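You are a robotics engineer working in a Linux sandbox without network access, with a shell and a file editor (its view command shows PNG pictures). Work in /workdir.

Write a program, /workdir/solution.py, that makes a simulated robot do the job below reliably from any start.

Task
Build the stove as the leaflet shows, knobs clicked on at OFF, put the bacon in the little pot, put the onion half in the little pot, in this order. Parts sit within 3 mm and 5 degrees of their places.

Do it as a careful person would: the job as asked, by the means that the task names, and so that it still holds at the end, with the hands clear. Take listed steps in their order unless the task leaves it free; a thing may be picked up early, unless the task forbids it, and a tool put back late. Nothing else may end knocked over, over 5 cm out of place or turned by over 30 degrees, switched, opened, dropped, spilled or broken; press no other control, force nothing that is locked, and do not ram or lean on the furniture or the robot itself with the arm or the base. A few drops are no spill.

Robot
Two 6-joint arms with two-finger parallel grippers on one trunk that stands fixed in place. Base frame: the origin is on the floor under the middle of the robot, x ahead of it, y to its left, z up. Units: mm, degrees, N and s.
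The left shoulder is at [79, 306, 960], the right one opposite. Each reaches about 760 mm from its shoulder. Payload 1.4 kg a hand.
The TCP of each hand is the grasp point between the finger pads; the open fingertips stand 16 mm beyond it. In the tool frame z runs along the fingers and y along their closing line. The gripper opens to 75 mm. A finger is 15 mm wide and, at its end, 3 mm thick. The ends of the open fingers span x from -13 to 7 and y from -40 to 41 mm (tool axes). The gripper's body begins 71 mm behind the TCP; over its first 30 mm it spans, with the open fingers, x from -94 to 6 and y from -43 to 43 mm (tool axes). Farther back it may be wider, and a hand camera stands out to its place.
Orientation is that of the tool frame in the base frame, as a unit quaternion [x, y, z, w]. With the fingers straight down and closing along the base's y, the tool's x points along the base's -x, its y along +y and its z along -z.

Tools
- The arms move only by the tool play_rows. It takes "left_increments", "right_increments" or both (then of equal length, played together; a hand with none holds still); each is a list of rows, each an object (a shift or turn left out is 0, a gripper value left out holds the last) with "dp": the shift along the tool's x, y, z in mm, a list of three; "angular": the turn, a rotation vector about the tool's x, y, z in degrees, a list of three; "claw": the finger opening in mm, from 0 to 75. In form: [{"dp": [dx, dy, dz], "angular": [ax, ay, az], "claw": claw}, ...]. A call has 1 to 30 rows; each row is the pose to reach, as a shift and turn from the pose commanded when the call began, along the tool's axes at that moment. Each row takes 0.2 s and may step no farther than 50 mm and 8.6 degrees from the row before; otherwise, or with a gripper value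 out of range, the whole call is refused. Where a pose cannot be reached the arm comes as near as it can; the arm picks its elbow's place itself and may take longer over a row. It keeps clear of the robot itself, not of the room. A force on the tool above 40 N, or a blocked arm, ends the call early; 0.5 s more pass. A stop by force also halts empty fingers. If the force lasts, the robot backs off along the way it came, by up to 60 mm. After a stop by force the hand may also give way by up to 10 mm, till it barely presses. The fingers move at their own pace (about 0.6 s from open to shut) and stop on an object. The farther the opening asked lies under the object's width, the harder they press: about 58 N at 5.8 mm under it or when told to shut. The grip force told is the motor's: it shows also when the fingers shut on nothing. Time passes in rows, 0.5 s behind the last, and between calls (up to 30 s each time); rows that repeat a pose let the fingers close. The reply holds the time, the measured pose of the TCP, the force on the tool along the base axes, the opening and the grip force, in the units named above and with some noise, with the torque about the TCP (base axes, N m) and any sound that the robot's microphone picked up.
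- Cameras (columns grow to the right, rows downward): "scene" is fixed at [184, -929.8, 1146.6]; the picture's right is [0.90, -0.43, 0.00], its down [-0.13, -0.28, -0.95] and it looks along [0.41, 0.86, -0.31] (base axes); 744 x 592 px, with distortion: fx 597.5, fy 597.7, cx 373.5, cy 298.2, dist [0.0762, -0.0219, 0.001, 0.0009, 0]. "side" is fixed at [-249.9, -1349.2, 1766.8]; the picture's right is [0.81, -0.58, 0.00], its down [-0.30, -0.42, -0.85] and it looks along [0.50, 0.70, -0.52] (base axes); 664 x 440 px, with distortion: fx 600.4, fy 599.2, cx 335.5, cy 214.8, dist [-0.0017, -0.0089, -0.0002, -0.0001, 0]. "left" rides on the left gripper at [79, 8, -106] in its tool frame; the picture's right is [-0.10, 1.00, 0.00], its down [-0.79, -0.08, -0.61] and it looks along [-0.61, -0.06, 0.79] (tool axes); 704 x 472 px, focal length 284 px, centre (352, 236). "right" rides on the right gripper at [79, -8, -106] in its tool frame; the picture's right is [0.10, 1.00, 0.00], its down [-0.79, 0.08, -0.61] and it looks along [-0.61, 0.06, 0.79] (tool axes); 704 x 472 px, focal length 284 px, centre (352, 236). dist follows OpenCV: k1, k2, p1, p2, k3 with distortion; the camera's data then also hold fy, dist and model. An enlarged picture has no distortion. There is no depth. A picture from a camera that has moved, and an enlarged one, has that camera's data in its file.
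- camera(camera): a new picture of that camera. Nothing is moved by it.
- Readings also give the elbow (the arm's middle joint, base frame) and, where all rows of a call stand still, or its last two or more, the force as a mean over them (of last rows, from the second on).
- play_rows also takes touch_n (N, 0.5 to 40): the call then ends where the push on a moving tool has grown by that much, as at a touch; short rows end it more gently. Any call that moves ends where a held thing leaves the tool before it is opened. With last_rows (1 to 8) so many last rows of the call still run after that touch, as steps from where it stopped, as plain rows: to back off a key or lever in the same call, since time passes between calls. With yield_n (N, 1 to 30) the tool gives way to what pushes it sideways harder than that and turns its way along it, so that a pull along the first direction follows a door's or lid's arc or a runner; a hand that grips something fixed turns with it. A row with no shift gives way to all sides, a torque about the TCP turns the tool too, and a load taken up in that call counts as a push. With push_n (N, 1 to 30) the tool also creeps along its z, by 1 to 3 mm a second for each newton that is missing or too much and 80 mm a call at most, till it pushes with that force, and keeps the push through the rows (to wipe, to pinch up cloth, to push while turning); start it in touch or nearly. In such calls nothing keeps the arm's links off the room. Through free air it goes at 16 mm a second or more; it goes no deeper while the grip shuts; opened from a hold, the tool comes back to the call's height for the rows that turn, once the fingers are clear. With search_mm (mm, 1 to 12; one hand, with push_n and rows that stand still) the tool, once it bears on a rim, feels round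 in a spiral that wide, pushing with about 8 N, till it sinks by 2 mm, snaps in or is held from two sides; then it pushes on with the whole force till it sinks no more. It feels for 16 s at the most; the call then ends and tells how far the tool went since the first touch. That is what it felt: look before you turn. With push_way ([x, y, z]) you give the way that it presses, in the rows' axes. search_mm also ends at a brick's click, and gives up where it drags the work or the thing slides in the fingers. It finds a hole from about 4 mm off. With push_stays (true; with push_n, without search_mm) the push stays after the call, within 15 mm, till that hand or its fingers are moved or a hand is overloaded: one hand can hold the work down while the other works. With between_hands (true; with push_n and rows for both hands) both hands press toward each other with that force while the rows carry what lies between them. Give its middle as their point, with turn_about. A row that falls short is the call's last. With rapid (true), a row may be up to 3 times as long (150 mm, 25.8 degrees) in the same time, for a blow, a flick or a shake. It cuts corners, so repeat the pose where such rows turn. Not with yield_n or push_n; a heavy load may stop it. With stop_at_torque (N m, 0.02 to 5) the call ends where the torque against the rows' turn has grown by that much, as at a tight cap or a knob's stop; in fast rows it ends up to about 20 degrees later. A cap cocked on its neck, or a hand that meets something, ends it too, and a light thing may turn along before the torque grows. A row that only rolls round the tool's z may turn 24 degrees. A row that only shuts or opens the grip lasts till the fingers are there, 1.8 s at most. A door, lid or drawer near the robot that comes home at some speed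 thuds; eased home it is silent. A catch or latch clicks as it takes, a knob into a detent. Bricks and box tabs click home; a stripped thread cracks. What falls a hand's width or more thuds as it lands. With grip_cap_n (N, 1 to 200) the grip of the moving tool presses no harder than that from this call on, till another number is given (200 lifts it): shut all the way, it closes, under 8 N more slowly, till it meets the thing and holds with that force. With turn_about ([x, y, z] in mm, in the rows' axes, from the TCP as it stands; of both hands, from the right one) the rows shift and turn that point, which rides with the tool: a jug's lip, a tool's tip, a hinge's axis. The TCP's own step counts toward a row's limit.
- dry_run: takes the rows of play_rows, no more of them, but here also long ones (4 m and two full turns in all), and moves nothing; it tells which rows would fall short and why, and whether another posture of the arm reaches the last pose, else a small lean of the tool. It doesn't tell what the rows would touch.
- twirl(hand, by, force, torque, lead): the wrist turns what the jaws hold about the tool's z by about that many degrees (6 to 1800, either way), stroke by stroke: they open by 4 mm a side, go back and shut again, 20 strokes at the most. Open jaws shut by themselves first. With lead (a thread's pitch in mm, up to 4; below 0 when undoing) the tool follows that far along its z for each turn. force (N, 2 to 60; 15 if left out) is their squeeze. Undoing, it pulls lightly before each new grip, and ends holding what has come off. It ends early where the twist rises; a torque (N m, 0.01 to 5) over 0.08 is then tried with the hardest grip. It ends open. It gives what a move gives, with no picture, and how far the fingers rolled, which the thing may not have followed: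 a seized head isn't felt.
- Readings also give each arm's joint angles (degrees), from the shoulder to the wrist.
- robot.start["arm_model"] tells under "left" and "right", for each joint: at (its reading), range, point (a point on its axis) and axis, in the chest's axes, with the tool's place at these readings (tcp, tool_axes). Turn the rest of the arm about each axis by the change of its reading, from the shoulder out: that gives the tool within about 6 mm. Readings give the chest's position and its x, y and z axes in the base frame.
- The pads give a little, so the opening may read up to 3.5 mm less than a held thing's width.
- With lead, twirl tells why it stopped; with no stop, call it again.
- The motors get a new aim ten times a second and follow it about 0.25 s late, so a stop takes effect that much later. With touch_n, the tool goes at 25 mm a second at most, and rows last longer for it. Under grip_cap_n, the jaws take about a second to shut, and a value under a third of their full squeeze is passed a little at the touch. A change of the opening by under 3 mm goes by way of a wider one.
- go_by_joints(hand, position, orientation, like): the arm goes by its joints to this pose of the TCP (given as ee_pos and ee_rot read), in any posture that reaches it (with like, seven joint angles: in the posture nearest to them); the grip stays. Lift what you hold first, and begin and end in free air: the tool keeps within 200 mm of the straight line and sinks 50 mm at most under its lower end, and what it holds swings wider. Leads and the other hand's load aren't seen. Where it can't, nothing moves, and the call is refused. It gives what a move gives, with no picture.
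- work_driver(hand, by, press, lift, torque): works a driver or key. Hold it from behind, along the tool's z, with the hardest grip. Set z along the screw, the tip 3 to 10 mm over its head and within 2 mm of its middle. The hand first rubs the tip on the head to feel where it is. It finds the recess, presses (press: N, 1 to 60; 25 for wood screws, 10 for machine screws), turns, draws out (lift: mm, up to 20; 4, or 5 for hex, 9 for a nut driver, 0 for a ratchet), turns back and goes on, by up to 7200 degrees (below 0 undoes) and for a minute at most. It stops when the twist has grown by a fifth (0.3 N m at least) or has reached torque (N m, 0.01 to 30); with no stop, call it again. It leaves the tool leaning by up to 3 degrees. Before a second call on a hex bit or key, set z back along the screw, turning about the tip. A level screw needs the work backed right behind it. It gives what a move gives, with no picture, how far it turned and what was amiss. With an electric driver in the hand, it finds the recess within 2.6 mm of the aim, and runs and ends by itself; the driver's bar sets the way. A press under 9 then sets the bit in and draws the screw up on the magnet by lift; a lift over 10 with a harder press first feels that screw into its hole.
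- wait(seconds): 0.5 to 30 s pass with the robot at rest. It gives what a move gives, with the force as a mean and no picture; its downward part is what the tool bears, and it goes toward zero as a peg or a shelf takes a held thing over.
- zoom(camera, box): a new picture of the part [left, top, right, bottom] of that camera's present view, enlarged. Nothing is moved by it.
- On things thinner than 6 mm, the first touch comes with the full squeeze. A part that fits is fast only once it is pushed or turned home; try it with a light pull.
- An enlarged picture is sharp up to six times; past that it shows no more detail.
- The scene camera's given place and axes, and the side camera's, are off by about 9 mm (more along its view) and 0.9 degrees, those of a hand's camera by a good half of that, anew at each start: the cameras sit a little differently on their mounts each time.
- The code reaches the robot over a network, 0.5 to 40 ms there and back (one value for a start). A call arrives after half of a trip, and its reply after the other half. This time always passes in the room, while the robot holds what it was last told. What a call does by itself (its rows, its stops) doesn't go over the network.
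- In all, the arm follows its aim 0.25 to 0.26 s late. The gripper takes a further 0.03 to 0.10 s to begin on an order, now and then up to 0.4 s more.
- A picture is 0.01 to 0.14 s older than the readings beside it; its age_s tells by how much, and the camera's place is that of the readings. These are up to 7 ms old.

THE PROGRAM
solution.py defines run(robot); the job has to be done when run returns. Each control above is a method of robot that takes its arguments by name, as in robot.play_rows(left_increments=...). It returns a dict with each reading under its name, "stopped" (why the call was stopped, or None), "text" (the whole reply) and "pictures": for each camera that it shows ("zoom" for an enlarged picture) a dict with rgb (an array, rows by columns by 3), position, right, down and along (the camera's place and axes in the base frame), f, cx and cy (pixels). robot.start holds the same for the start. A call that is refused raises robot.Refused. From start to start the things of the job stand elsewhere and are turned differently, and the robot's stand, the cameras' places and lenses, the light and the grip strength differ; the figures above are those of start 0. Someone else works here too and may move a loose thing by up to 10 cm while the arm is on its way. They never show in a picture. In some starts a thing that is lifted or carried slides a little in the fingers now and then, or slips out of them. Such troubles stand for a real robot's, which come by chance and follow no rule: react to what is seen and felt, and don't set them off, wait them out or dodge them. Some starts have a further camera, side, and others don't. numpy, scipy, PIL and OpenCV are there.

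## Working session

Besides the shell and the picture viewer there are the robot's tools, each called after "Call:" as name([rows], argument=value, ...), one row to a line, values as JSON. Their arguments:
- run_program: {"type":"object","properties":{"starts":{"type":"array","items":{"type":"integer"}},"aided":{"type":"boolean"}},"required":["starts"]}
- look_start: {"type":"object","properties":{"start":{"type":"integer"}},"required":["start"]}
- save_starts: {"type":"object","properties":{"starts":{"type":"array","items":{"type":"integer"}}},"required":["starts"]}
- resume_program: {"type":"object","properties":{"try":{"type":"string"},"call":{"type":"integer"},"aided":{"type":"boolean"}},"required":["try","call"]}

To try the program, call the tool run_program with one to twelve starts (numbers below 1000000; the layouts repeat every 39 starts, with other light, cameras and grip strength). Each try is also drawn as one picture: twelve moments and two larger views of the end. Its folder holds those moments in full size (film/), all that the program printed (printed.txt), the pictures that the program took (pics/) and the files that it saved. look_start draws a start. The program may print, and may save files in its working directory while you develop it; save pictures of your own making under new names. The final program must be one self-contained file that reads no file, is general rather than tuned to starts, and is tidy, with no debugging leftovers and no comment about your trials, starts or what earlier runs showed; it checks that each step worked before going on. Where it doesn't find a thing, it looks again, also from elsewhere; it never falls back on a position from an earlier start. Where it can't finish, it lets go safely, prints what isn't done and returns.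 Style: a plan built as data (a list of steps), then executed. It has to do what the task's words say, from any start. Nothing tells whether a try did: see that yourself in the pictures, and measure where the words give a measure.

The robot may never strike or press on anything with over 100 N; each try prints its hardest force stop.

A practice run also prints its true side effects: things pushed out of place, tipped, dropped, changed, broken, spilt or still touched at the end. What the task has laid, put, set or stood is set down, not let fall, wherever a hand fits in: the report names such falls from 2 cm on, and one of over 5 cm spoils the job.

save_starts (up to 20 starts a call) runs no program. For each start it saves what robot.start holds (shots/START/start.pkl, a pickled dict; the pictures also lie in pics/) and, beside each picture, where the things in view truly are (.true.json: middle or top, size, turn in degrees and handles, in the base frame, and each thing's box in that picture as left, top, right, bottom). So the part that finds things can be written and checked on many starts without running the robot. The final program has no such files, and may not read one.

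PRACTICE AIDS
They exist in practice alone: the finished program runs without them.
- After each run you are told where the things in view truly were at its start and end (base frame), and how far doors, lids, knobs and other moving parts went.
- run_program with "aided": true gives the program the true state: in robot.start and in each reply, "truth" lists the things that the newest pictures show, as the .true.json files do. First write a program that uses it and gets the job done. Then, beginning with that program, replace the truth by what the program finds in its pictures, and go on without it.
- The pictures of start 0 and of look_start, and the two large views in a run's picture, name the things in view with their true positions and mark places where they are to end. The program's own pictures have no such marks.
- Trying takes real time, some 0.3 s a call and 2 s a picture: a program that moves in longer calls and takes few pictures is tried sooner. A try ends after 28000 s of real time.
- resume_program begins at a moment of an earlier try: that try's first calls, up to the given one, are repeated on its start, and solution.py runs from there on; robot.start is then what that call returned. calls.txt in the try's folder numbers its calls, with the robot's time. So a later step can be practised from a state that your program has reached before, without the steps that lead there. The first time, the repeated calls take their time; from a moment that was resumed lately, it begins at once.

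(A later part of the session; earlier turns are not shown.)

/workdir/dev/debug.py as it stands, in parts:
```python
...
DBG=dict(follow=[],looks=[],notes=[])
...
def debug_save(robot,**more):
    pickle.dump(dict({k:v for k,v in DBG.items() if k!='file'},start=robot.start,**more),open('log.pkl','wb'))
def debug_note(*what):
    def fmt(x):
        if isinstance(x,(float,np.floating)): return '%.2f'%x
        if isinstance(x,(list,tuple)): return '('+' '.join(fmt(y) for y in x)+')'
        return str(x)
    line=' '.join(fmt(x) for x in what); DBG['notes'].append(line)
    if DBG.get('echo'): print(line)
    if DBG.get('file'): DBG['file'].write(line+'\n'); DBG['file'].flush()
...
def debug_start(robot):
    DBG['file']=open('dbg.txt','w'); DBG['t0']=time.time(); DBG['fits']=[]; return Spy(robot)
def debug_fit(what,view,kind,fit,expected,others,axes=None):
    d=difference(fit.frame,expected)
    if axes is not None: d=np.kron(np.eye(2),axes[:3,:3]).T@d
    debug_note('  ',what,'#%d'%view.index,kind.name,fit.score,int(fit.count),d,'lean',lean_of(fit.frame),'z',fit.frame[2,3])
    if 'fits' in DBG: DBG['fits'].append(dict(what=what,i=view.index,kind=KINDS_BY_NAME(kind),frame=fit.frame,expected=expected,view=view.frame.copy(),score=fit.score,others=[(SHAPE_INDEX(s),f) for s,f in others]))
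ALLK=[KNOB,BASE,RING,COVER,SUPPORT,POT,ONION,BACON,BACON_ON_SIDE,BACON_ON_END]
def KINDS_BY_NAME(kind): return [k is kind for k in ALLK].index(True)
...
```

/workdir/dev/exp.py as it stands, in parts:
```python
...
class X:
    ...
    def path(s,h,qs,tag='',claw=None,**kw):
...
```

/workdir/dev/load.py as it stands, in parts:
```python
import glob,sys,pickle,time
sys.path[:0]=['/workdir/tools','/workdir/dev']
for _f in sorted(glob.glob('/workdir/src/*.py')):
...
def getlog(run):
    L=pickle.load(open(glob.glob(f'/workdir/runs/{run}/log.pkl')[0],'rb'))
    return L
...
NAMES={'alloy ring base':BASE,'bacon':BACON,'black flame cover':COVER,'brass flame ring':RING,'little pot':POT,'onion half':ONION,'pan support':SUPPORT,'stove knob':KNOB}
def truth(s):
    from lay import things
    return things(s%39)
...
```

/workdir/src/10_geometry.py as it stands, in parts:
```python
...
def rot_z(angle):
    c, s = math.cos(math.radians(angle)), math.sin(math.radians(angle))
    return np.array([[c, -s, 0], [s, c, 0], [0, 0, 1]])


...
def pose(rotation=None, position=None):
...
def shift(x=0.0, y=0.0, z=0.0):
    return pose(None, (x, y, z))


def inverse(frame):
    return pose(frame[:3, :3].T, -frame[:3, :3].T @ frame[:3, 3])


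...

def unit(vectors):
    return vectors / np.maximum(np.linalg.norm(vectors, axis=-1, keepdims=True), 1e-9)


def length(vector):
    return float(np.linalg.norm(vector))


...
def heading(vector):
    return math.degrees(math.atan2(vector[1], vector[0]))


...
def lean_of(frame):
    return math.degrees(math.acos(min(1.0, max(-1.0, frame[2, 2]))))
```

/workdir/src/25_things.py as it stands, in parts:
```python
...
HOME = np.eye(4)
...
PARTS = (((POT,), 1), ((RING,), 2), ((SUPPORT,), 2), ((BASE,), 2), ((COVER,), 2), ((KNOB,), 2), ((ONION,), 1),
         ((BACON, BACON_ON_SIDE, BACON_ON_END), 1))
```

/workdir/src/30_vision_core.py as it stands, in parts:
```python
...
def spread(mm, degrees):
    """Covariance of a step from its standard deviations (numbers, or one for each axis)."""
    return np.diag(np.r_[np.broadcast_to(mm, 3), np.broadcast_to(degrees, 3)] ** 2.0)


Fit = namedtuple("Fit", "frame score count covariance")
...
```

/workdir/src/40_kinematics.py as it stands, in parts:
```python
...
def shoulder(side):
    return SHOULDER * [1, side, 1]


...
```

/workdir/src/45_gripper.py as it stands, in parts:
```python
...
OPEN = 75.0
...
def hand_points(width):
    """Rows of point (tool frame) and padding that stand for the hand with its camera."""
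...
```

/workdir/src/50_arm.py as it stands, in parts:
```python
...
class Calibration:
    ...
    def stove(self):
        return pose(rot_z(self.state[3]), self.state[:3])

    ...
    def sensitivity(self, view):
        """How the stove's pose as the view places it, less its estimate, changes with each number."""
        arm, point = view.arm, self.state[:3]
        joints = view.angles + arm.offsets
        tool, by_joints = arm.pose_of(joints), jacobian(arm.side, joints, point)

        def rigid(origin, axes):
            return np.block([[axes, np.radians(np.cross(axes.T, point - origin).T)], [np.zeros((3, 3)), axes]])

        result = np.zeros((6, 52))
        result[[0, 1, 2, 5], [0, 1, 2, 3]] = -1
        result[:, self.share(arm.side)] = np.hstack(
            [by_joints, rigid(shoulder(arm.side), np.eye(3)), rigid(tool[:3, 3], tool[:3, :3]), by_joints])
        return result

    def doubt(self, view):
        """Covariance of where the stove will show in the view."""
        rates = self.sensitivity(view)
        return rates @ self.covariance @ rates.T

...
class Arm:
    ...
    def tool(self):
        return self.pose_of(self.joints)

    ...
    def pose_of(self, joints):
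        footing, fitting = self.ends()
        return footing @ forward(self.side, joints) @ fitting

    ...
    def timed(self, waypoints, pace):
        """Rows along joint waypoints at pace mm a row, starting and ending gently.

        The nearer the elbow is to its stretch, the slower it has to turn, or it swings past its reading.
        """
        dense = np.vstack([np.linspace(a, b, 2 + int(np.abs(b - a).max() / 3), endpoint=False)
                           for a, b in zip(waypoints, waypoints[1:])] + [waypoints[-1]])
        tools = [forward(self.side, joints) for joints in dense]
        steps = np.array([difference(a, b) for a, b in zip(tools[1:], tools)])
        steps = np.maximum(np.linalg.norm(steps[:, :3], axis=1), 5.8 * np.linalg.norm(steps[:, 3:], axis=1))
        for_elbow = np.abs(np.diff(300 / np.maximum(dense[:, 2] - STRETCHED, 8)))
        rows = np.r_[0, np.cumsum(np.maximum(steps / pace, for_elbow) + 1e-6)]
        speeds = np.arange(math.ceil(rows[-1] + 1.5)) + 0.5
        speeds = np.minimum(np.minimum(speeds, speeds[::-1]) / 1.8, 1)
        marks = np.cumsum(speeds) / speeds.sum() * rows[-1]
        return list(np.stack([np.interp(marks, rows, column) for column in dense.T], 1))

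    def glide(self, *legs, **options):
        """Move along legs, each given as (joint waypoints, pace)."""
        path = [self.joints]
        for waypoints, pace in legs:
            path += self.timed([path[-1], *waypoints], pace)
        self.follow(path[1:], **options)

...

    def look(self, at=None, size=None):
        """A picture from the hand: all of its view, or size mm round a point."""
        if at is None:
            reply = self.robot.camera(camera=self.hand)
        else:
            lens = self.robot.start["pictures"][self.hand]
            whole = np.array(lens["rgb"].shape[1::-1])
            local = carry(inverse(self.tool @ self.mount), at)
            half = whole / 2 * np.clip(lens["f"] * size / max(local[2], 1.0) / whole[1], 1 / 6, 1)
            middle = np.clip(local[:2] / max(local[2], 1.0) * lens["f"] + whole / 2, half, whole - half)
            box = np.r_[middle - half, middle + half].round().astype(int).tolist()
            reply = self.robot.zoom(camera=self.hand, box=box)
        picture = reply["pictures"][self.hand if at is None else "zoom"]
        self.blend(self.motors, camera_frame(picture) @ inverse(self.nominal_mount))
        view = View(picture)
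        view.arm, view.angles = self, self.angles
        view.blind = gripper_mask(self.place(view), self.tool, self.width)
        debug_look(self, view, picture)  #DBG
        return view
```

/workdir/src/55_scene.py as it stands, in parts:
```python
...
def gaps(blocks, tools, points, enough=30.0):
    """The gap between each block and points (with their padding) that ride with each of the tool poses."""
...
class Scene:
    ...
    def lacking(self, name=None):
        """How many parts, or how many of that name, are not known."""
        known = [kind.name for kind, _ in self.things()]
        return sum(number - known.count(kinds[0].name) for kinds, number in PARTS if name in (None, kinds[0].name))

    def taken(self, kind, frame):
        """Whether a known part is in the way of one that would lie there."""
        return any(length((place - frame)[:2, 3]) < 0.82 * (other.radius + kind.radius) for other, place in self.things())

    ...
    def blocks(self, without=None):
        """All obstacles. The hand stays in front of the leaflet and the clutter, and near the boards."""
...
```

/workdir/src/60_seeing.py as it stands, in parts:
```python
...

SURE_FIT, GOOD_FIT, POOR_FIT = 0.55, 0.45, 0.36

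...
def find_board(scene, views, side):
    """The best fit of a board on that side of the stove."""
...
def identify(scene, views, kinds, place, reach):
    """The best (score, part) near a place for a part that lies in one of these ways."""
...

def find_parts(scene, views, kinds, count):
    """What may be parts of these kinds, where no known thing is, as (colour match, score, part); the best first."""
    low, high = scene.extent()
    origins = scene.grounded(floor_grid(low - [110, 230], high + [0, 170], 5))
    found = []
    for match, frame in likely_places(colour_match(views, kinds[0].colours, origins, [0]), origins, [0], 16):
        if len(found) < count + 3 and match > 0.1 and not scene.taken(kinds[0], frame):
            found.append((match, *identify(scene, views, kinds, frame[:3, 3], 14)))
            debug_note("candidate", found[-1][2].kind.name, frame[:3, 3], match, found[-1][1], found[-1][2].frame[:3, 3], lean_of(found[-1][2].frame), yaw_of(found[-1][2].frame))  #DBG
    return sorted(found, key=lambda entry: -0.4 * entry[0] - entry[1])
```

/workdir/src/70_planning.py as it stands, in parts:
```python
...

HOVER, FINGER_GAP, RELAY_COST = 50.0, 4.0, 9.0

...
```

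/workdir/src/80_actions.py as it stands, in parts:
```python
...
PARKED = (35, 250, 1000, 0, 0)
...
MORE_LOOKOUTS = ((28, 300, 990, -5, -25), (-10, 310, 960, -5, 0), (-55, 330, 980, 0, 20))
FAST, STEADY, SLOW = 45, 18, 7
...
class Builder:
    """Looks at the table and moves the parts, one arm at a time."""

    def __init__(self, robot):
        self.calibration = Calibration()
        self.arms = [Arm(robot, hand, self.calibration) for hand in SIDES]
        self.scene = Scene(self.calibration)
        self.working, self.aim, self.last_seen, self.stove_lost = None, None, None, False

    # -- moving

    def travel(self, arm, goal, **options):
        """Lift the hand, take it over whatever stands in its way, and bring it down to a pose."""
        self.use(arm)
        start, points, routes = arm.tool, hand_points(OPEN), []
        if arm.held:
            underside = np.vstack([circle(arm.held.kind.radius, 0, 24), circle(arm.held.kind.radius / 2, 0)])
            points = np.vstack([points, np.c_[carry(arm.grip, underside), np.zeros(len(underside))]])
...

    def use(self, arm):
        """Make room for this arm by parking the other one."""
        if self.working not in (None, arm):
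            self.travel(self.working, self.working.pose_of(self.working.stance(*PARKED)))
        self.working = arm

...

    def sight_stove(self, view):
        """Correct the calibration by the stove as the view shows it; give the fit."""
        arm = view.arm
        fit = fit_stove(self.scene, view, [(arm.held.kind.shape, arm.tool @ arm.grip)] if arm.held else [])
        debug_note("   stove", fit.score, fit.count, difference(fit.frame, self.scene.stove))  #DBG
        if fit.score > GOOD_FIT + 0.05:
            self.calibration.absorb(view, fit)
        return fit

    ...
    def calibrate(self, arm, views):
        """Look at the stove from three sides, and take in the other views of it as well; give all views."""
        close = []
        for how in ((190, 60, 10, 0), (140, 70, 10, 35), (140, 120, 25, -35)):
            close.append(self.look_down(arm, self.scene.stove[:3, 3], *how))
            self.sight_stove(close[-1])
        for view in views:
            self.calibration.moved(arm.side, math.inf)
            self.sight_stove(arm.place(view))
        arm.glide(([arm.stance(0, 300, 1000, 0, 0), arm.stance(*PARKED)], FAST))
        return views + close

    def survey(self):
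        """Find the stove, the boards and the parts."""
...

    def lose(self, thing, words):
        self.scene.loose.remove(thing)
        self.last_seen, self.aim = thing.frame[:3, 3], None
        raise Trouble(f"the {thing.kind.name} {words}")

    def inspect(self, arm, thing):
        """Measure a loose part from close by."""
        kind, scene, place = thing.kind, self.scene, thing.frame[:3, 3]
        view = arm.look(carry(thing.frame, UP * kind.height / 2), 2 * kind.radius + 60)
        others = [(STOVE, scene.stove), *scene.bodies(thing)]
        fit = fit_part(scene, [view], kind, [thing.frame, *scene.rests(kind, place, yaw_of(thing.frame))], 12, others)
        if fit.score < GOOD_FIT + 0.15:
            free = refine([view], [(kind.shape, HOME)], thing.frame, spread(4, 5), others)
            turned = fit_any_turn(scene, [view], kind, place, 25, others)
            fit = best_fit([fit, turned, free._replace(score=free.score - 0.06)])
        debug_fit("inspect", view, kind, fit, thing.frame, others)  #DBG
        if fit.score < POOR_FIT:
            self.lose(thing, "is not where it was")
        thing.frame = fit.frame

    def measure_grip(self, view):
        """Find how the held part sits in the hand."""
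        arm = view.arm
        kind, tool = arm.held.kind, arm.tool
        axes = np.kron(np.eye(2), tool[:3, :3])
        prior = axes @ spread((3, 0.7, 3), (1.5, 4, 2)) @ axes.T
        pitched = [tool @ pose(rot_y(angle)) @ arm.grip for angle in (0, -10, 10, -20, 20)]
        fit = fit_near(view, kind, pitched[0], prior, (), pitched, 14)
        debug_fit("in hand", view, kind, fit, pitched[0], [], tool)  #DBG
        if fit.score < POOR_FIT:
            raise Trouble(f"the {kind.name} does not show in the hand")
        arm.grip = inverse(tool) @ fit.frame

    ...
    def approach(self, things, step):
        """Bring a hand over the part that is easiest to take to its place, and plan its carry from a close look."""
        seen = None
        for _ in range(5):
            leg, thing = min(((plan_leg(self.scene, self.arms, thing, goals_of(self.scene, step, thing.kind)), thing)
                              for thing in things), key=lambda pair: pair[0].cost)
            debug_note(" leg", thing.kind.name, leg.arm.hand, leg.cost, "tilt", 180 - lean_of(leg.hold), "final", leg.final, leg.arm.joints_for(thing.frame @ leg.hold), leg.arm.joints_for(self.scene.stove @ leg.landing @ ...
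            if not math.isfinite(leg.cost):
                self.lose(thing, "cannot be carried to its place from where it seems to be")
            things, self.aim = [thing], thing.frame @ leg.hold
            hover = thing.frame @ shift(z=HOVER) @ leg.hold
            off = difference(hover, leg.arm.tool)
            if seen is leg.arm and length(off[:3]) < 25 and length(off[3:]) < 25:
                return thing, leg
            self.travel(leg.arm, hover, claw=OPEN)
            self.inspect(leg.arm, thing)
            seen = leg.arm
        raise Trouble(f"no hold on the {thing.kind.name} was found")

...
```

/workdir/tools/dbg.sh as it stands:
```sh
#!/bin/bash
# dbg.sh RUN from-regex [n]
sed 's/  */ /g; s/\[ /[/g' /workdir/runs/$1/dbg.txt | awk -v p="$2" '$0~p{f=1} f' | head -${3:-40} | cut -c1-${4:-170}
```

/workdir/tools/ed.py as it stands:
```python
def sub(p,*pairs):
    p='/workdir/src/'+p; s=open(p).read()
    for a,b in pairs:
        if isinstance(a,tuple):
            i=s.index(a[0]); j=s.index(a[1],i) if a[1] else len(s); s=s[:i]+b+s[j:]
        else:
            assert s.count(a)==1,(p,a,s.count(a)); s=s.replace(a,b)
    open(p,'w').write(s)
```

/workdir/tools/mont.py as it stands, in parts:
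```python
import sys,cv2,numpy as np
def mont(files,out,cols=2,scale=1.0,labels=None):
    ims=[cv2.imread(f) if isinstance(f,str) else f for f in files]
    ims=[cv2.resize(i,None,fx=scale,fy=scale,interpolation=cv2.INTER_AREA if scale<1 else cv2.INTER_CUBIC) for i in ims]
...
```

```bash
cd /workdir && python - <<'E'
import sys; sys.path.insert(0,'/workdir/tools')
from ed import sub
sub('50_arm.py',
("        return list(np.stack([np.interp(marks, rows, column) for column in dense.T], 1))",
 "        marks = np.r_[marks, np.full(3 * (dense[-1, 2] < 40), rows[-1])]\n        return list(np.stack([np.interp(marks, rows, column) for column in dense.T], 1))"))
E
for s in 4 12 13 9; do echo == $s; tools/dbg.sh 017_start$s "STEP put the little pot" 100 150 | awk '/STEP put the bacon/{exit} {print}' | grep -v "take miss\|REPLY"; done
```

```text
== 4
STEP put the little pot on the right support 436.99
 leg little pot right 16.00 tilt 22.00 final False [12.03 57. 59.65 49.35 73.64 -46.68] [39.47 57.45 59.5 48.72 106.26 47.37]
 inspect #44 little pot 0.62 297 [0.07 1.85 0.47 0.25 -0.2 0.69] lean 0.25 z 754.84
 leg little pot right 13.71 tilt 22.00 final False [12.06 56.73 60.1 49.1 73.27 -47.29] [39.47 57.45 59.5 48.72 106.26 47.37]
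 gripped 4.90 3.50 59.00 [0.34 0.11 -1.75 0.07 -0.04 0.13]
 in hand #45 little pot 0.63 276 [1.66 2.13 7.75 -3.06 -0.13 0.41] lean 3.14 z 760.31
 stove 0.64 113.60 [0.72 -0.66 -2.47 -0.67 -1.52 -0.68]
 line up [0. 0.67 0. -0.23 0.53 0. ]
 line up [0. 0.75 0. -0.17 0.45 0. ]
 line up [0. 0.75 0. -0.17 0.46 0. ]
 line up [0. 0.74 0. -0.19 0.04 0. ]
 lowered [0.94 0.99 3.85 0.34 -0.25 -0.01] (-5.20 -4.70 -2.30)
 lowered [0.93 0.96 3.73 0.33 -0.24 -0.01] (-1.30 -1.10 0.00)
 leg little pot left 5.18 tilt 33.00 final True [48.84 57.19 62.36 34.05 109.66 33.82] [19.44 46.15 63.1 40.41 78.49 -17.62]
 inspect #46 little pot 0.64 347 [-1.78 -0.04 -2.08 -0.2 0.84 0.55] lean 0.38 z 754.91
 leg little pot left 2.77 tilt 33.00 final True [48.68 57.78 61.36 35.11 109.16 34.55] [19.44 46.15 63.1 40.41 78.49 -17.62]
 gripped 4.70 3.50 60.10 [-0.18 -1.7 0.47 -0.41 0.02 0.11]
TROUBLE the left arm did not get there: stopped in row 11 (left hand): the held thing left the tool; the commanded pose is now the measured one
 leg little pot left 7.03 tilt 33.00 final True [46.82 46.78 82.91 18.52 93.05 6.43] [14.44 48.42 57.7 54.83 62.97 -51.04]
 inspect #47 little pot 0.68 320 [-3.91 -8.03 -0.06 0.04 0.16 3.85] lean 0.54 z 754.85
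 leg little pot left 4.82 tilt 33.00 final True [48.14 48.63 79.34 20.75 95.72 10.87] [14.44 48.42 57.7 54.83 62.97 -51.04]
 gripped 3.70 3.50 59.70 [0.77 0.2 0.5 0.07 -0.59 0.34]
 in hand #48 little pot 0.62 270 [1.35 -3.31 2.6 1.91 -0.15 -3.87] lean 4.37 z 858.90
 stove 0.84 65.00 [-0.91 -2.51 0.64 0.09 0.33 -0.46]
 line up [0. 0.43 0. -0.39 0.15 0. ]
 line up [0. 0.41 0. -0.17 -0.37 0. ]
 line up [0. 0.4 0. -0.16 -0.04 0. ]
 lowered [-0.5 -0.59 2.12 -0.13 0.09 0.17] (-6.80 1.70 -4.70)
 lowered [-0.62 -1.15 1.68 -0.22 0.27 0.12] (-8.90 2.00 -2.90)
 stove 0.80 182.70 [-0.19 0.09 -0.24 -0.08 -0.22 -0.07]
 check #49 little pot 0.66 316 [-1.44 -0.37 1.97 -0. -0.25 -0.22] lean 0.25 z 846.86
== 12
STEP put the little pot on the right support 420.85
 leg little pot right 3.98 tilt 28.00 final True [13.49 24.56 119.6 11.94 77.4 -23.45] [47.07 45.83 62.55 44.48 92.27 6.58]
 inspect #45 little pot 0.65 337 [0.8 -0.02 -0.69 0.11 -0.33 0.24] lean 0.15 z 752.84
 leg little pot right 1.78 tilt 28.00 final True [13.39 24.55 119.98 11.29 77.23 -23.75] [47.07 45.83 62.55 44.48 92.27 6.58]
 gripped 5.00 3.50 51.70 [0.49 -0.58 -0.36 0.25 1.24 0.24]
 in hand #46 little pot 0.67 272 [0.16 1.9 2.57 -3.51 -0.14 1.35] lean 4.39 z 863.83
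 stove 0.73 118.40 [1.17 -3.38 -0.25 -0.28 0.24 -0.33]
 line up [0. 0.29 0. 0.19 -1.03 0. ]
 line up [0. 0.3 0. 0.1 -0.45 0. ]
 line up [0. 0.29 0. 0.15 -0.52 0. ]
 line up [0. 0.27 0. 0.15 -0.52 0. ]
 lowered [7.35 0.44 2.42 1.82 1.04 -0.5 ] (-7.40 -5.90 -3.10)
 lowered [7.68 -0.36 2.91 1.83 1.02 -0.56] (3.40 3.10 -3.10)
 stove 0.71 134.60 [-3.5 2.78 2.01 -0.66 0.05 0.6 ]
 check #47 little pot 0.68 336 [0.28 7.41 2.59 -0.27 -0.43 -0.35] lean 0.51 z 844.46
 stove 0.74 174.90 [1.81 -1.52 1.83 -0.77 0.03 -0.09]
 check #48 little pot 0.70 333 [0.75 7.68 2.24 -0.41 -0.34 -0.57] lean 0.54 z 844.27
TROUBLE the little pot does not sit right
 leg little pot left 3.09 tilt 16.00 final True [38.1 44.68 61.49 58.52 88.39 -1.89] [38.88 42.88 65.21 56.48 89.26 -0.74]
 inspect #49 little pot 0.54 326 [1.07 1.84 0.43 0.21 -0.4 0.71] lean 0.14 z 844.70
 leg little pot left 1.18 tilt 16.00 final True [38.06 44.52 61.79 58.2 88.98 -1.37] [38.88 42.88 65.21 56.48 89.26 -0.74]
 gripped 4.80 3.50 52.00 [0.71 0.9 0.18 0.01 -0.08 0.75]
 in hand #50 little pot 0.66 236 [-0.48 -1.58 2.34 2.63 0.24 0.25] lean 2.92 z 858.83
 stove 0.93 52.50 [0.02 -0.35 -0.13 -0.12 0.47 -0.3 ]
 line up [0. 0.53 0. -0.45 0.5 0. ]
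 line up [0. 0.52 0. -0.35 0.33 0. ]
 line up [0. 0.52 0. -0.29 0.35 0. ]
 line up [0. 0.52 0. 0.51 0.13 0. ]
 lowered [0.06 0.38 2.51 -0.13 -0.41 0.24] (-5.40 2.70 -3.50)
 lowered [-0.06 0.46 1.97 -0.08 -0.34 0.26] (-5.20 4.40 -1.80)
 stove 0.72 96.40 [0.47 -4.3 -2.67 0.49 -0.24 -0.01]
 check #51 little pot 0.71 330 [0.36 -2.18 3.17 0.05 0.55 0.39] lean 0.56 z 845.54
 stove 0.70 115.20 [0.27 2.19 0.12 -0.49 0.52 -0.25]
 check #52 little pot 0.69 339 [0.73 -1.13 2.95 0.08 0.34 0.46] lean 0.35 z 845.20
== 13
STEP put the little pot on the right support 498.24
 leg little pot right 7.00 tilt 37.00 final True [-4.11 56.86 59.33 52.61 114.84 69.26] [52.4 46.59 62.42 37.04 74.4 -21.23]
 inspect #47 little pot 0.61 282 [0.64 0.52 -0.69 -0.26 -0.01 -1.5 ] lean 9.80 z 753.62
 leg little pot right 4.85 tilt 37.00 final True [-4.04 57.69 57.93 53.85 115.4 70.91] [52.4 46.59 62.42 37.04 74.4 -21.23]
 gripped 4.70 3.50 60.30 [0.25 -0.75 -0.73 0.01 -0.22 -0.25]
 in hand #48 little pot 0.63 269 [3.12 2.25 3.45 -2.47 0.32 2.15] lean 4.22 z 852.93
 stove 0.00 0 [-468.02 -78.56 -793.52 0. 0. -88.66]
 line up [0. 0.36 0. -0.42 -0.09 0. ]
 line up [0. 0.29 0. -0.41 -0.09 0. ]
 line up [0. 0.29 0. -0.3 -0.09 0. ]
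 line up [0. 0.29 0. -0.29 -0.09 0. ]
 lowered [0.66 0.32 1.21 0.21 -0.21 0.02] (-3.70 -4.20 -3.90)
 lowered [0.68 0.46 0.72 0.19 -0.18 0.04] (-6.20 -7.50 -2.30)
 stove 0.73 183.90 [-0.11 1.78 2. -0.26 0.93 -0.67]
 check #49 little pot 0.70 295 [-2.5 2.53 1.09 0.06 -0.82 0.81] lean 0.82 z 844.55
 stove 0.71 163.10 [-0.45 0.63 -0.46 -0.64 0.31 -0.29]
 check #50 little pot 0.67 285 [-2.65 2.57 2.02 0.13 -0.74 0.74] lean 0.75 z 845.59
TROUBLE the little pot does not sit right
 leg little pot left 3.18 tilt 8.00 final True [27.29 28.88 85.52 56.91 87.77 -12.98] [28.13 29.09 85.8 56.87 88.39 -12.97]
 inspect #51 little pot 0.56 339 [0.16 0.22 1.57 0.83 0.2 0.34] lean 0.12 z 847.16
 leg little pot left 0.90 tilt 8.00 final True [27.61 29.6 84.21 58.05 88.51 -12.42] [28.13 29.09 85.8 56.87 88.39 -12.97]
 gripped 4.60 3.50 59.60 [-0.14 0.37 -1.06 0.42 0.03 1.05]
 in hand #52 little pot 0.63 259 [-1.35 -1.69 2.85 2.06 0.18 2.16] lean 1.57 z 859.69
 stove 0.64 136.50 [0.61 -2.28 0.72 0.84 0.57 -0.23]
 line up [0. 0.65 0. 0.29 0.19 0. ]
 line up [0. 0.67 0. -0.15 0.22 0. ]
 line up [0. 0.67 0. -0.13 0.16 0. ]
 lowered [0.26 -0.88 2.62 -0.39 -0.1 0.15] (-5.20 1.70 -2.10)
 lowered [0.25 -0.78 2.35 -0.33 -0.06 0.15] (-3.50 1.10 -1.50)
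 stove 0.69 150.90 [-0.05 -0.14 -0.07 -0.14 0.04 0.09]
 check #53 little pot 0.62 327 [0.78 0.4 2.91 0.16 0.51 -0. ] lean 0.54 z 846.49
== 9
STEP put the little pot on the right support 470.98
 leg little pot right 4.57 tilt 33.00 final True [7.93 31.46 107.92 12.57 72.81 -28.43] [43.45 46.19 61.12 39.7 91.68 3.02]
 inspect #47 little pot 0.62 321 [0.83 2.31 1.56 0.4 -0.32 -0.16] lean 0.17 z 755.89
 leg little pot right 2.27 tilt 33.00 final True [8.08 31.21 108.1 12.13 72.66 -27.97] [43.45 46.19 61.12 39.7 91.68 3.02]
 gripped 4.80 3.50 51.70 [0.62 0. 0.1 -0.03 0.04 -0.27]
 in hand #48 little pot 0.62 257 [2.75 2.29 2.42 -1.42 0.27 3.82] lean 3.82 z 858.82
 stove 0.72 109.50 [1.2 -3.67 0.12 -0.26 0.21 -0.17]
 line up [0. 0.46 0. -0.39 -0.2 0. ]
 line up [0. 0.39 0. -0.08 -0.28 0. ]
 line up [0. 0.37 0. -0.1 -0.1 0. ]
 lowered [0.14 -0.42 1.92 0.28 -0.01 0.15] (-2.30 -3.50 -2.50)
 lowered [0.1 -0.53 1.54 0.25 0.02 0.15] (-4.50 -3.50 -2.50)
 stove 0.68 97.40 [-2.63 2.46 0.63 -0.56 0.48 0.06]
 check #49 little pot 0.67 316 [1.28 -0.88 2.38 0.2 0.28 0.83] lean 0.34 z 848.52
```

```bash
cd /workdir && ls runs/017_start12 | head -20; cat dev/t_follow.py | head -30; cat > dev/t_pot.py <<'E'
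exec(open('/workdir/dev/load.py').read())
L=getlog(sys.argv[1]); F=L['follow']; prev=None
for f in F:
    if f['held']==sys.argv[2]:
        print(f['h'][0],len(f['path']),'ways',f['ways'].astype(int),'got-want',f['got']-f['want'],'order-got',f['order']-f['got'],'trim',f['trim'][3:],'moved',(f['got']-prev)[3:])
    prev=f['got']
E
export OMP_NUM_THREADS=1 OPENBLAS_NUM_THREADS=1; python dev/t_pot.py 017_start12 "little pot" | sed 's/  */ /g; s/\[ /[/g'; python - <<'E'
import json,glob
f=glob.glob('/workdir/shots/2/pics/*scene.true.json')[0]
print([t for t in json.load(open(f))['things'] if 'pot' in t['name'] or 'stove'==t['name'][-5:]])
E
```

```text
calls.txt
dbg.txt
film
film.png
log.pkl
pics
printed.txt
solution.py
exec(open('/workdir/dev/load.py').read())
L=getlog(sys.argv[1]); a,b=float(sys.argv[2]),float(sys.argv[3])
for f in L['follow']:
    if a<=f['clock']<=b:
        side=SIDES[f['h']]; p=f['path']
        print('%s %.0f n%d'%(f['h'][0],f['clock'],len(p)),'got',f['got'].round(1),'got-want',f['got']-f['want'],'ways',f['ways'].astype(int),'d',(p[-1]-p[0]).round(1),'dxyz',difference(forward(side,f['got']),forward(side,f['want']))[:3].round(1),f['force'])
r 20 ways [1 -1 1 -1 1 1] got-want [-0.12 0.59 -1.75 1.45 -0.67 0.12] order-got [0.42 -4.64 1.38 -4.46 2.9 -0.16] trim [0. 0. 0.] moved [38.87 14.24 30.62]
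r 6 ways [1 -1 1 -1 1 0] got-want [-0.53 0.45 -0.34 -0. -0.66 0.01] order-got [0.83 -4.5 -0.03 -3.01 3.27 -0.89] trim [0. 0. 0.] moved [-5.29 4.42 0.04]
r 1 ways [0 0 0 1 -1 0] got-want [-0.38 0.15 -0.15 -0.03 0.36 -0.05] order-got [0.38 -2.3 -1.24 -1.12 0.75 -0.76] trim [0. 0. 0.] moved [0.24 -0.88 -0.05]
r 1 ways [0 0 0 0 -1 0] got-want [-0.16 0.01 -0.08 0. 0.14 0.01] order-got [0.16 -2.17 -1.31 -2.06 0.78 -0.81] trim [0. -0.17 0. ] moved [0.03 -0.34 0.01]
r 1 ways [0 0 0 0 -1 0] got-want [-0.09 -0.03 -0.01 -0.01 0.32 -0.01] order-got [0.09 -2.13 -1.39 -2.06 0.56 -0.78] trim [0. -0.17 0. ] moved [0.02 -0.24 -0.01]
r 1 ways [0 0 0 0 -1 0] got-want [-0.13 0.01 -0.09 -0.03 0.26 -0.03] order-got [0.13 -2.17 -1.31 -2.04 0.46 -0.75] trim [0. -0.31 0. ] moved [0. -0.29 -0.03]
r 3 ways [0 1 0 0 0 0] got-want [-0.35 0.6 -1.69 0.4 -0.07 -0.08] order-got [0.35 -0.85 0.3 -2.41 1.4 -0.7 ] trim [0. -0.4 0. ] moved [0.45 -0.1 -0.08]
r 4 ways [1 -1 1 -1 0 0] got-want [-0.43 0.01 -1.55 0.35 0.03 -0.03] order-got [0.73 -4.07 1.19 -3.18 1.29 -0.75] trim [0. -0.4 0. ] moved [-0.08 0.01 -0.03]
l 9 ways [1 -1 1 -1 1 1] got-want [0.02 0.47 -0.22 0.32 -0.3 0.18] order-got [0.28 -4.21 -0.03 -1.91 2.71 0.05] trim [0. 0. 0.] moved [3.43 0.44 1.55]
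l 5 ways [1 -1 1 -1 1 1] got-want [-0. 0.04 0.57 -0.07 -0.38 0.21] order-got [0.3 -3.76 -0.83 -1.68 3.03 -0.07] trim [0. 0. 0.] moved [-5.9 2.81 1.28]
l 1 ways [0 0 0 -1 1 0] got-want [-0.02 0.15 -0.09 0.42 -0.35 -0.03] order-got [0.02 -2.1 -1.16 -2.15 3.01 -0.54] trim [0. 0. 0.] moved [-0.04 0.18 -0.03]
l 1 ways [0 0 0 -1 1 0] got-want [-0.03 0.01 0.01 0.3 -0.37 -0.01] order-got [0.03 -1.95 -1.26 -2.25 3.2 -0.56] trim [-0.23 0.17 0. ] moved [-0.06 -0.01 -0.01]
l 1 ways [0 0 0 -1 1 0] got-want [0.04 0. 0. -0.53 -0.14 0.03] order-got [-0.04 -1.95 -1.25 -1.56 3.16 -0.6 ] trim [-0.37 0.35 0. ] moved [-0.83 0.22 0.03]
l 1 ways [0 0 0 1 1 0] got-want [0. -0.01 0.03 0. 0.06 0.02] order-got [-0. -1.94 -1.28 -0.22 2.95 -0.59] trim [-0.06 0.36 0. ] moved [0.58 0.21 0.02]
l 3 ways [0 1 0 0 0 0] got-want [0.03 -0.54 -0.06 0.14 0.04 0.01] order-got [-0.03 0.38 -1.17 -1.01 2.32 -0.56] trim [-0.06 0.36 0. ] moved [0.18 0.06 0.01]
l 4 ways [0 1 0 -1 0 0] got-want [-0.09 -0.95 -0.04 0.16 -0.04 0.02] order-got [0.09 0.8 -1.18 -1.72 2.42 -0.56] trim [-0.06 0.36 0. ] moved [-0.01 -0.03 0.02]
[{'name': 'table stove', 'centre': [418.0, 173.0, 775.0], 'size': [330.0, 210.0, 71.0], 'yaw': 93.0, 'tilt': 0, 'foot_top_z': [740.0, 811.0], 'box': [390, 232, 569, 336]}, {'name': 'little pot', 'centre': [468.0, -188.0, 777.0], 'size': [156.0, 122.0, 56.0], 'yaw': -90.0, 'tilt': 0, 'foot_top_z': [749.0, 805.0], 'box': [520, 338, 639, 435]}, {'name': 'little pot', 'top': [468.0, -188.0, 753.0], 'size': [80.0, 80.0], 'yaw': 90.0}]
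```

```bash
cd /workdir && cat > tools/stat.py <<'E'
import sys,re,glob,collections,numpy as np
D=collections.defaultdict(list)
for run in sys.argv[1:]:
  for f in glob.glob(f'/workdir/runs/{run}/dbg.txt'):
    for l in open(f):
        m=re.match(r'\s+(check|inspect|in hand) #\d+ ([a-z ]+) ([\d.-]+) (\d+) \[(.*?)\]',l)
        if m: D[m[1],m[2]].append([float(m[3]),*map(float,m[5].split())])
        m=re.match(r' leg ([a-z ]+) (left|right) ([\d.]+)',l)
        if m: D['leg',m[1]].append([float(m[3])])
for k in sorted(D):
    a=np.array(D[k])
    if k[0]=='leg': print(k,len(a),'top',np.sort(a[:,0])[-5:].round())
    else: print(k,len(a),'low',np.sort(a[:,0])[:4],'med',np.median(a[:,0]).round(2),*(['off med',np.median(a[:,1:],0).round(1),'max',np.abs(a[:,1:]).max(0).round(1)] if k[0]=='check' else []))
E
python tools/stat.py '017_start[0419]*' | sed 's/  */ /g; s/\[ /[/g'
```

```text
('check', 'alloy base') 8 low [0.59 0.61 0.61 0.63] med 0.63 off med [-0.4 -0.1 0.8 -0.2 0.2 0. ] max [1.7 0.5 1.6 0.6 0.8 0. ]
('check', 'bacon') 4 low [0.61 0.73 0.75 0.77] med 0.74 off med [-1.2 -0.7 -2. 1.2 0.5 -0.7] max [6.7 2.8 3.5 1.4 2.4 1.4]
('check', 'black cover') 8 low [0.84 0.85 0.86 0.86] med 0.86 off med [-0.6 -0.1 0.3 0.6 0.6 0. ] max [1.2 2.1 0.9 1.2 0.8 0. ]
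('check', 'brass ring') 8 low [0.66 0.67 0.7 0.71] med 0.72 off med [-0.1 0.5 0.1 0. -0. 0. ] max [0.8 1.1 1.1 0.7 1.4 0. ]
('check', 'knob') 8 low [0.66 0.67 0.67 0.68] med 0.68 off med [0. 0.2 -0.5 0.1 0.1 0. ] max [1. 1.5 1.5 1.5 1.1 1. ]
('check', 'little pot') 9 low [0.62 0.66 0.67 0.67] med 0.68 off med [0.4 0.4 2.4 0.1 -0.2 0.4] max [2.6 7.7 3.2 0.4 0.8 0.8]
('check', 'onion half') 4 low [0.63 0.64 0.65 0.68] med 0.64 off med [-1.3 -0.2 -0.4 -0.1 -0. 0. ] max [4.2 1.6 1.8 0.9 1.7 0. ]
('check', 'pan support') 8 low [0.65 0.66 0.67 0.69] med 0.69 off med [-0.1 0.4 1. -0.1 -0.1 0.1] max [1.1 1.2 1.1 0.6 0.8 0.3]
('in hand', 'alloy base') 8 low [0.59 0.61 0.63 0.64] med 0.64
('in hand', 'bacon') 5 low [0.64 0.76 0.77 0.78] med 0.77
('in hand', 'black cover') 9 low [0.69 0.69 0.73 0.73] med 0.77
('in hand', 'brass ring') 8 low [0.64 0.66 0.68 0.7 ] med 0.7
('in hand', 'knob') 15 low [0.61 0.62 0.63 0.64] med 0.68
('in hand', 'little pot') 7 low [0.62 0.62 0.63 0.63] med 0.63
('in hand', 'onion half') 6 low [0.61 0.67 0.69 0.71] med 0.7
('in hand', 'pan support') 8 low [0.7 0.73 0.74 0.75] med 0.75
('inspect', 'alloy base') 8 low [0.77 0.77 0.78 0.78] med 0.78
('inspect', 'bacon') 5 low [0.67 0.69 0.69 0.7 ] med 0.69
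('inspect', 'black cover') 8 low [0.78 0.81 0.83 0.83] med 0.84
('inspect', 'brass ring') 8 low [0.76 0.77 0.78 0.78] med 0.79
('inspect', 'knob') 19 low [0.11 0.12 0.19 0.19] med 0.77
('inspect', 'little pot') 8 low [0.54 0.56 0.61 0.62] med 0.62
('inspect', 'onion half') 6 low [0.67 0.68 0.75 0.75] med 0.75
('inspect', 'pan support') 9 low [0.65 0.65 0.66 0.66] med 0.67
('leg', 'alloy base') 16 top [6. 6. 6. 6. 6.]
('leg', 'bacon') 10 top [6. 9. 11. 17. 20.]
('leg', 'black cover') 16 top [5. 5. 6. 8. 8.]
('leg', 'brass ring') 16 top [5. 6. 6. 6. 7.]
('leg', 'knob') 31 top [16. 16. 16. 17. 19.]
('leg', 'little pot') 16 top [5. 7. 7. 14. 16.]
('leg', 'onion half') 13 top [21. 21. 24. 27. 28.]
('leg', 'pan support') 18 top [4. 4. 4. 6. 7.]
```

```bash
cd /workdir && python - <<'E'
import sys; sys.path.insert(0,'/workdir/tools')
from ed import sub
sub('50_arm.py',
 (("    def look(self, at=None","            lens = "),'''    def look(self, at=None, size=None):
        """A picture from the hand: all of its view, or size mm round a point."""
        if size is None:
            reply = self.robot.camera(camera=self.hand)
        else:
'''),
 ('[self.hand if at is None else "zoom"]','[self.hand if size is None else "zoom"]'))
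sub('80_actions.py',
 (("        self.working, self.aim,","    # -- moving"),'''        self.working, self.aim, self.last_seen, self.stove_lost = None, None, None, False
        self.ruled_out = []

'''),
 (("    def use(self, arm)","    def sight_stove"),'''    def stand(self, arm, azimuth, distance, height, *more):
        """Take the open hand to a stance, or as much higher as it takes to keep clear."""
        if not self.scene.boards:
            self.use(arm)
            return arm.glide(([arm.stance(azimuth, distance, height, *more)], FAST), rest=2)
        tools = np.array([arm.pose_of(arm.stance(azimuth, distance, height + up, *more)) for up in range(0, 106, 15)])
        free = gaps(self.scene.blocks(), tools, hand_points(OPEN), enough=20.0).min(0)
        return self.travel(arm, tools[np.argmax(free)], rest=2, claw=OPEN)

    def use(self, arm):
        """Make room for this arm by parking the other one."""
        if self.working not in (None, arm):
            self.stand(self.working, *PARKED)
        self.working = arm

    # -- looking

    def look_round(self, arm, stances):
        views = []
        for stance in stances:
            self.stand(arm, *stance)
            views.append(arm.look())
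        return views

    def look_down(self, arm, point, height, short=15, tilt=5, twist=0, size=None):
        """A view from a hand at that height above a point, and short of it."""
        way = (point - shoulder(arm.side))[:2]
        azimuth, distance = arm.side * heading(way) - twist / 5, max(length(way) - short, 235)
        self.stand(arm, azimuth, distance, point[2] + height, tilt, twist, point)
        return arm.look(point, size)

'''),
 ("        arm.glide(([arm.stance(0, 300, 1000, 0, 0), arm.stance(*PARKED)], FAST))\n",""),
 (("        for view in views:\n            view.arm.place(view)\n        fits =","    def lose("),'''        boards = []
        for arm in self.arms:
            fit = find_board(self.scene, [view.arm.place(view) for view in views], arm.side)
            if fit.score < POOR_FIT:
                views += self.look_round(arm, MORE_LOOKOUTS)
                fit = find_board(self.scene, views, arm.side)
            boards.append(fit.frame)
            debug_note("board", fit.score, fit.frame[:3, 3] - self.scene.stove[:3, 3])  #DBG
        self.scene.boards = boards
        self.take_stock(views)
        self.search(MORE_LOOKOUTS)
        debug_note("survey", self.calibration.state[:4], [(t.kind.name, t.frame[:3, 3]) for t in self.scene.loose])  #DBG

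    def examine(self, kinds, place):
        """Go and look whether a part of these kinds lies at a place; give the score and the part."""
        arm = min(self.arms, key=lambda arm: length(place - shoulder(arm.side)) - 60 * (arm is self.working))
        view = self.look_down(arm, place, 115, size=2 * kinds[0].radius + 80)
        score, thing = identify(self.scene, [view], kinds, place, 25)
        debug_fit("examine", view, thing.kind, Fit(thing.frame, score, 0, None), pose(None, place), [])  #DBG
        return score, thing

    def take_stock(self, views):
        """Search the views for all parts whose places are not known, and look closely at what is in doubt."""
        scene = self.scene
        for kinds, _ in PARTS:
            name = kinds[0].name
            for match, score, thing in find_parts(scene, views, kinds) if scene.lacking(name) else ():
                place = thing.frame[:3, 3]
                tried = any(other == name and length(there - place) < 20 for other, there in self.ruled_out)
                if tried or not scene.lacking(name) or scene.taken(thing.kind, thing.frame) or match + 2 * score < 0.8:
                    continue
                if score < GOOD_FIT or match + 2 * score < 1.65:
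                    score, thing = self.examine(kinds, place)
                if score > GOOD_FIT and not scene.taken(thing.kind, thing.frame):
                    scene.loose.append(thing)
                else:
                    self.ruled_out.append((name, place))

    def search(self, *rounds):
        """While parts are lacking, look for them: where one was last seen, then from the rounds of stances."""
        place, self.last_seen = self.last_seen, None
        if place is not None and self.scene.lacking():
            self.take_stock([self.look_down(self.working, place, 190, short) for short in (70, -30)])
        for stances, arm in itertools.product(rounds, sorted(self.arms, key=lambda arm: arm is not self.working)):
            if self.scene.lacking():
                self.take_stock(self.look_round(arm, stances))
        self.ruled_out = []

'''),
 ("        if fit.score < POOR_FIT:\n            self.lose(thing, \"is not","        if fit.score < GOOD_FIT:\n            self.lose(thing, \"is not"),
 (("        axes = np.kron(np.eye(2), tool[:3, :3])\n        prior","        pitched ="),'''        rates = np.kron(np.eye(2), tool[:3, :3]) @ lever(np.eye(3), arm.grip[:3, 3])
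        prior = rates @ spread((3, 0.7, 3), (2.5, 4, 2)) @ rates.T
'''),
 ("            if not math.isfinite(leg.cost):","            if leg.cost > UNSAFE_COST:"),
)
sub('10_geometry.py',("def unit(vectors)",'''def lever(axes, offset):
    """How a point at an offset shifts and turns for each step along and about the axes."""
    return np.block([[axes, np.radians(np.cross(axes.T, offset).T)], [np.zeros((3, 3)), axes]])


def unit(vectors)'''))
sub('50_arm.py',
 (("\n        def rigid(origin","        result = np.zeros((6, 52))"),"\n"),
 ("            [by_joints, rigid(shoulder(arm.side), np.eye(3)), rigid(tool[:3, 3], tool[:3, :3]), by_joints])",
  "            [by_joints, lever(np.eye(3), point - shoulder(arm.side)), lever(tool[:3, :3], point - tool[:3, 3]), by_joints])"))
sub('60_seeing.py',("SURE_FIT, GOOD_FIT, POOR_FIT = 0.55, 0.45, 0.36","GOOD_FIT, POOR_FIT = 0.45, 0.36"),
 ("def find_parts(scene, views, kinds, count):","def find_parts(scene, views, kinds):"),
 ("len(found) < count + 3","len(found) < scene.lacking(kinds[0].name) + 3"),
 ("key=lambda entry: -0.4 * entry[0] - entry[1])","key=lambda entry: -entry[0] - 2 * entry[1])"))
sub('70_planning.py',("HOVER, FINGER_GAP, RELAY_COST = 50.0, 4.0, 9.0","HOVER, FINGER_GAP = 50.0, 4.0\nRELAY_COST, UNSAFE_COST = 9.0, 70.0"))
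E
grep -n "def sensitivity" -A 12 src/50_arm.py; grep -n "overlaps" src/*.py
cat > dev/x_survey.py <<'E'
def run(robot):
    robot=debug_start(robot); b=Builder(robot)
    try: b.survey()
    except Trouble as t: print(t)
    n=len(DBG['looks'])
    debug_save(robot,state=b.calibration.state,cov=b.calibration.covariance,boards=b.scene.boards,loose=[(KINDS_BY_NAME(t.kind),t.frame) for t in b.scene.loose],secs=time.time()-DBG['t0'])
E
cat > dev/t_sv.py <<'E'
"""compare survey with truth"""
exec(open('/workdir/dev/load.py').read())
for f in sorted(glob.glob(f'/workdir/runs/{sys.argv[1]}/log.pkl')):
    run=f.split('/')[-2]; L=getlog(run); T=truth(int(run.split('start')[1]))
    st=[t for t in T if t['name']=='table stove'][0]
    S=pose(rot_z(L['state'][3]),L['state'][:3]); G=pose(rot_z(st['yaw']),(*st['centre'][:2],792))@inverse(S)
    out=[]; used=set()
    for t in T:
        if t['name'] not in NAMES: continue
        c=[(length((G@fr@shift(z=ALLK[k].height/2))[:2,3]-t['centre'][:2]),i,k,fr) for i,(k,fr) in enumerate(L['loose']) if ALLK[k].name==NAMES[t['name']].name]
        d,i,k,fr=min(c,default=(999,-1,0,HOME),key=lambda x:x[0])
        if d>10 or abs(lean_of(fr)-(t['tilt'] or 0))>8: out.append('%s%s d%.0f lean %.0f/%s k%d'%(t['name'],t['centre'],d,lean_of(fr),t['tilt'],k))
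    ex=[(ALLK[f['kind']].name[:5],round(f['score'],2)) for f in L['fits'] if f['what']=='examine']
    print(run,'looks',len(L['looks']),'%.0fs'%L['secs'],'n',len(L['loose']),[n.split()[1] for n in L['notes'] if n.startswith('board')],'ex',ex,'BAD' if out else '',out or '')
E
python tools/build.py dev/x_survey.py
```

```text
43:    def sensitivity(self, view):
44-        """How the stove's pose as the view places it, less its estimate, changes with each number."""
45-        arm, point = view.arm, self.state[:3]
46-        joints = view.angles + arm.offsets
47-        tool, by_joints = arm.pose_of(joints), jacobian(arm.side, joints, point)
48-
49-        result = np.zeros((6, 52))
50-        result[[0, 1, 2, 5], [0, 1, 2, 3]] = -1
51-        result[:, self.share(arm.side)] = np.hstack(
52-            [by_joints, lever(np.eye(3), point - shoulder(arm.side)), lever(tool[:3, :3], point - tool[:3, 3]), by_joints])
53-        return result
54-
55-    def doubt(self, view):
1944 lines
```

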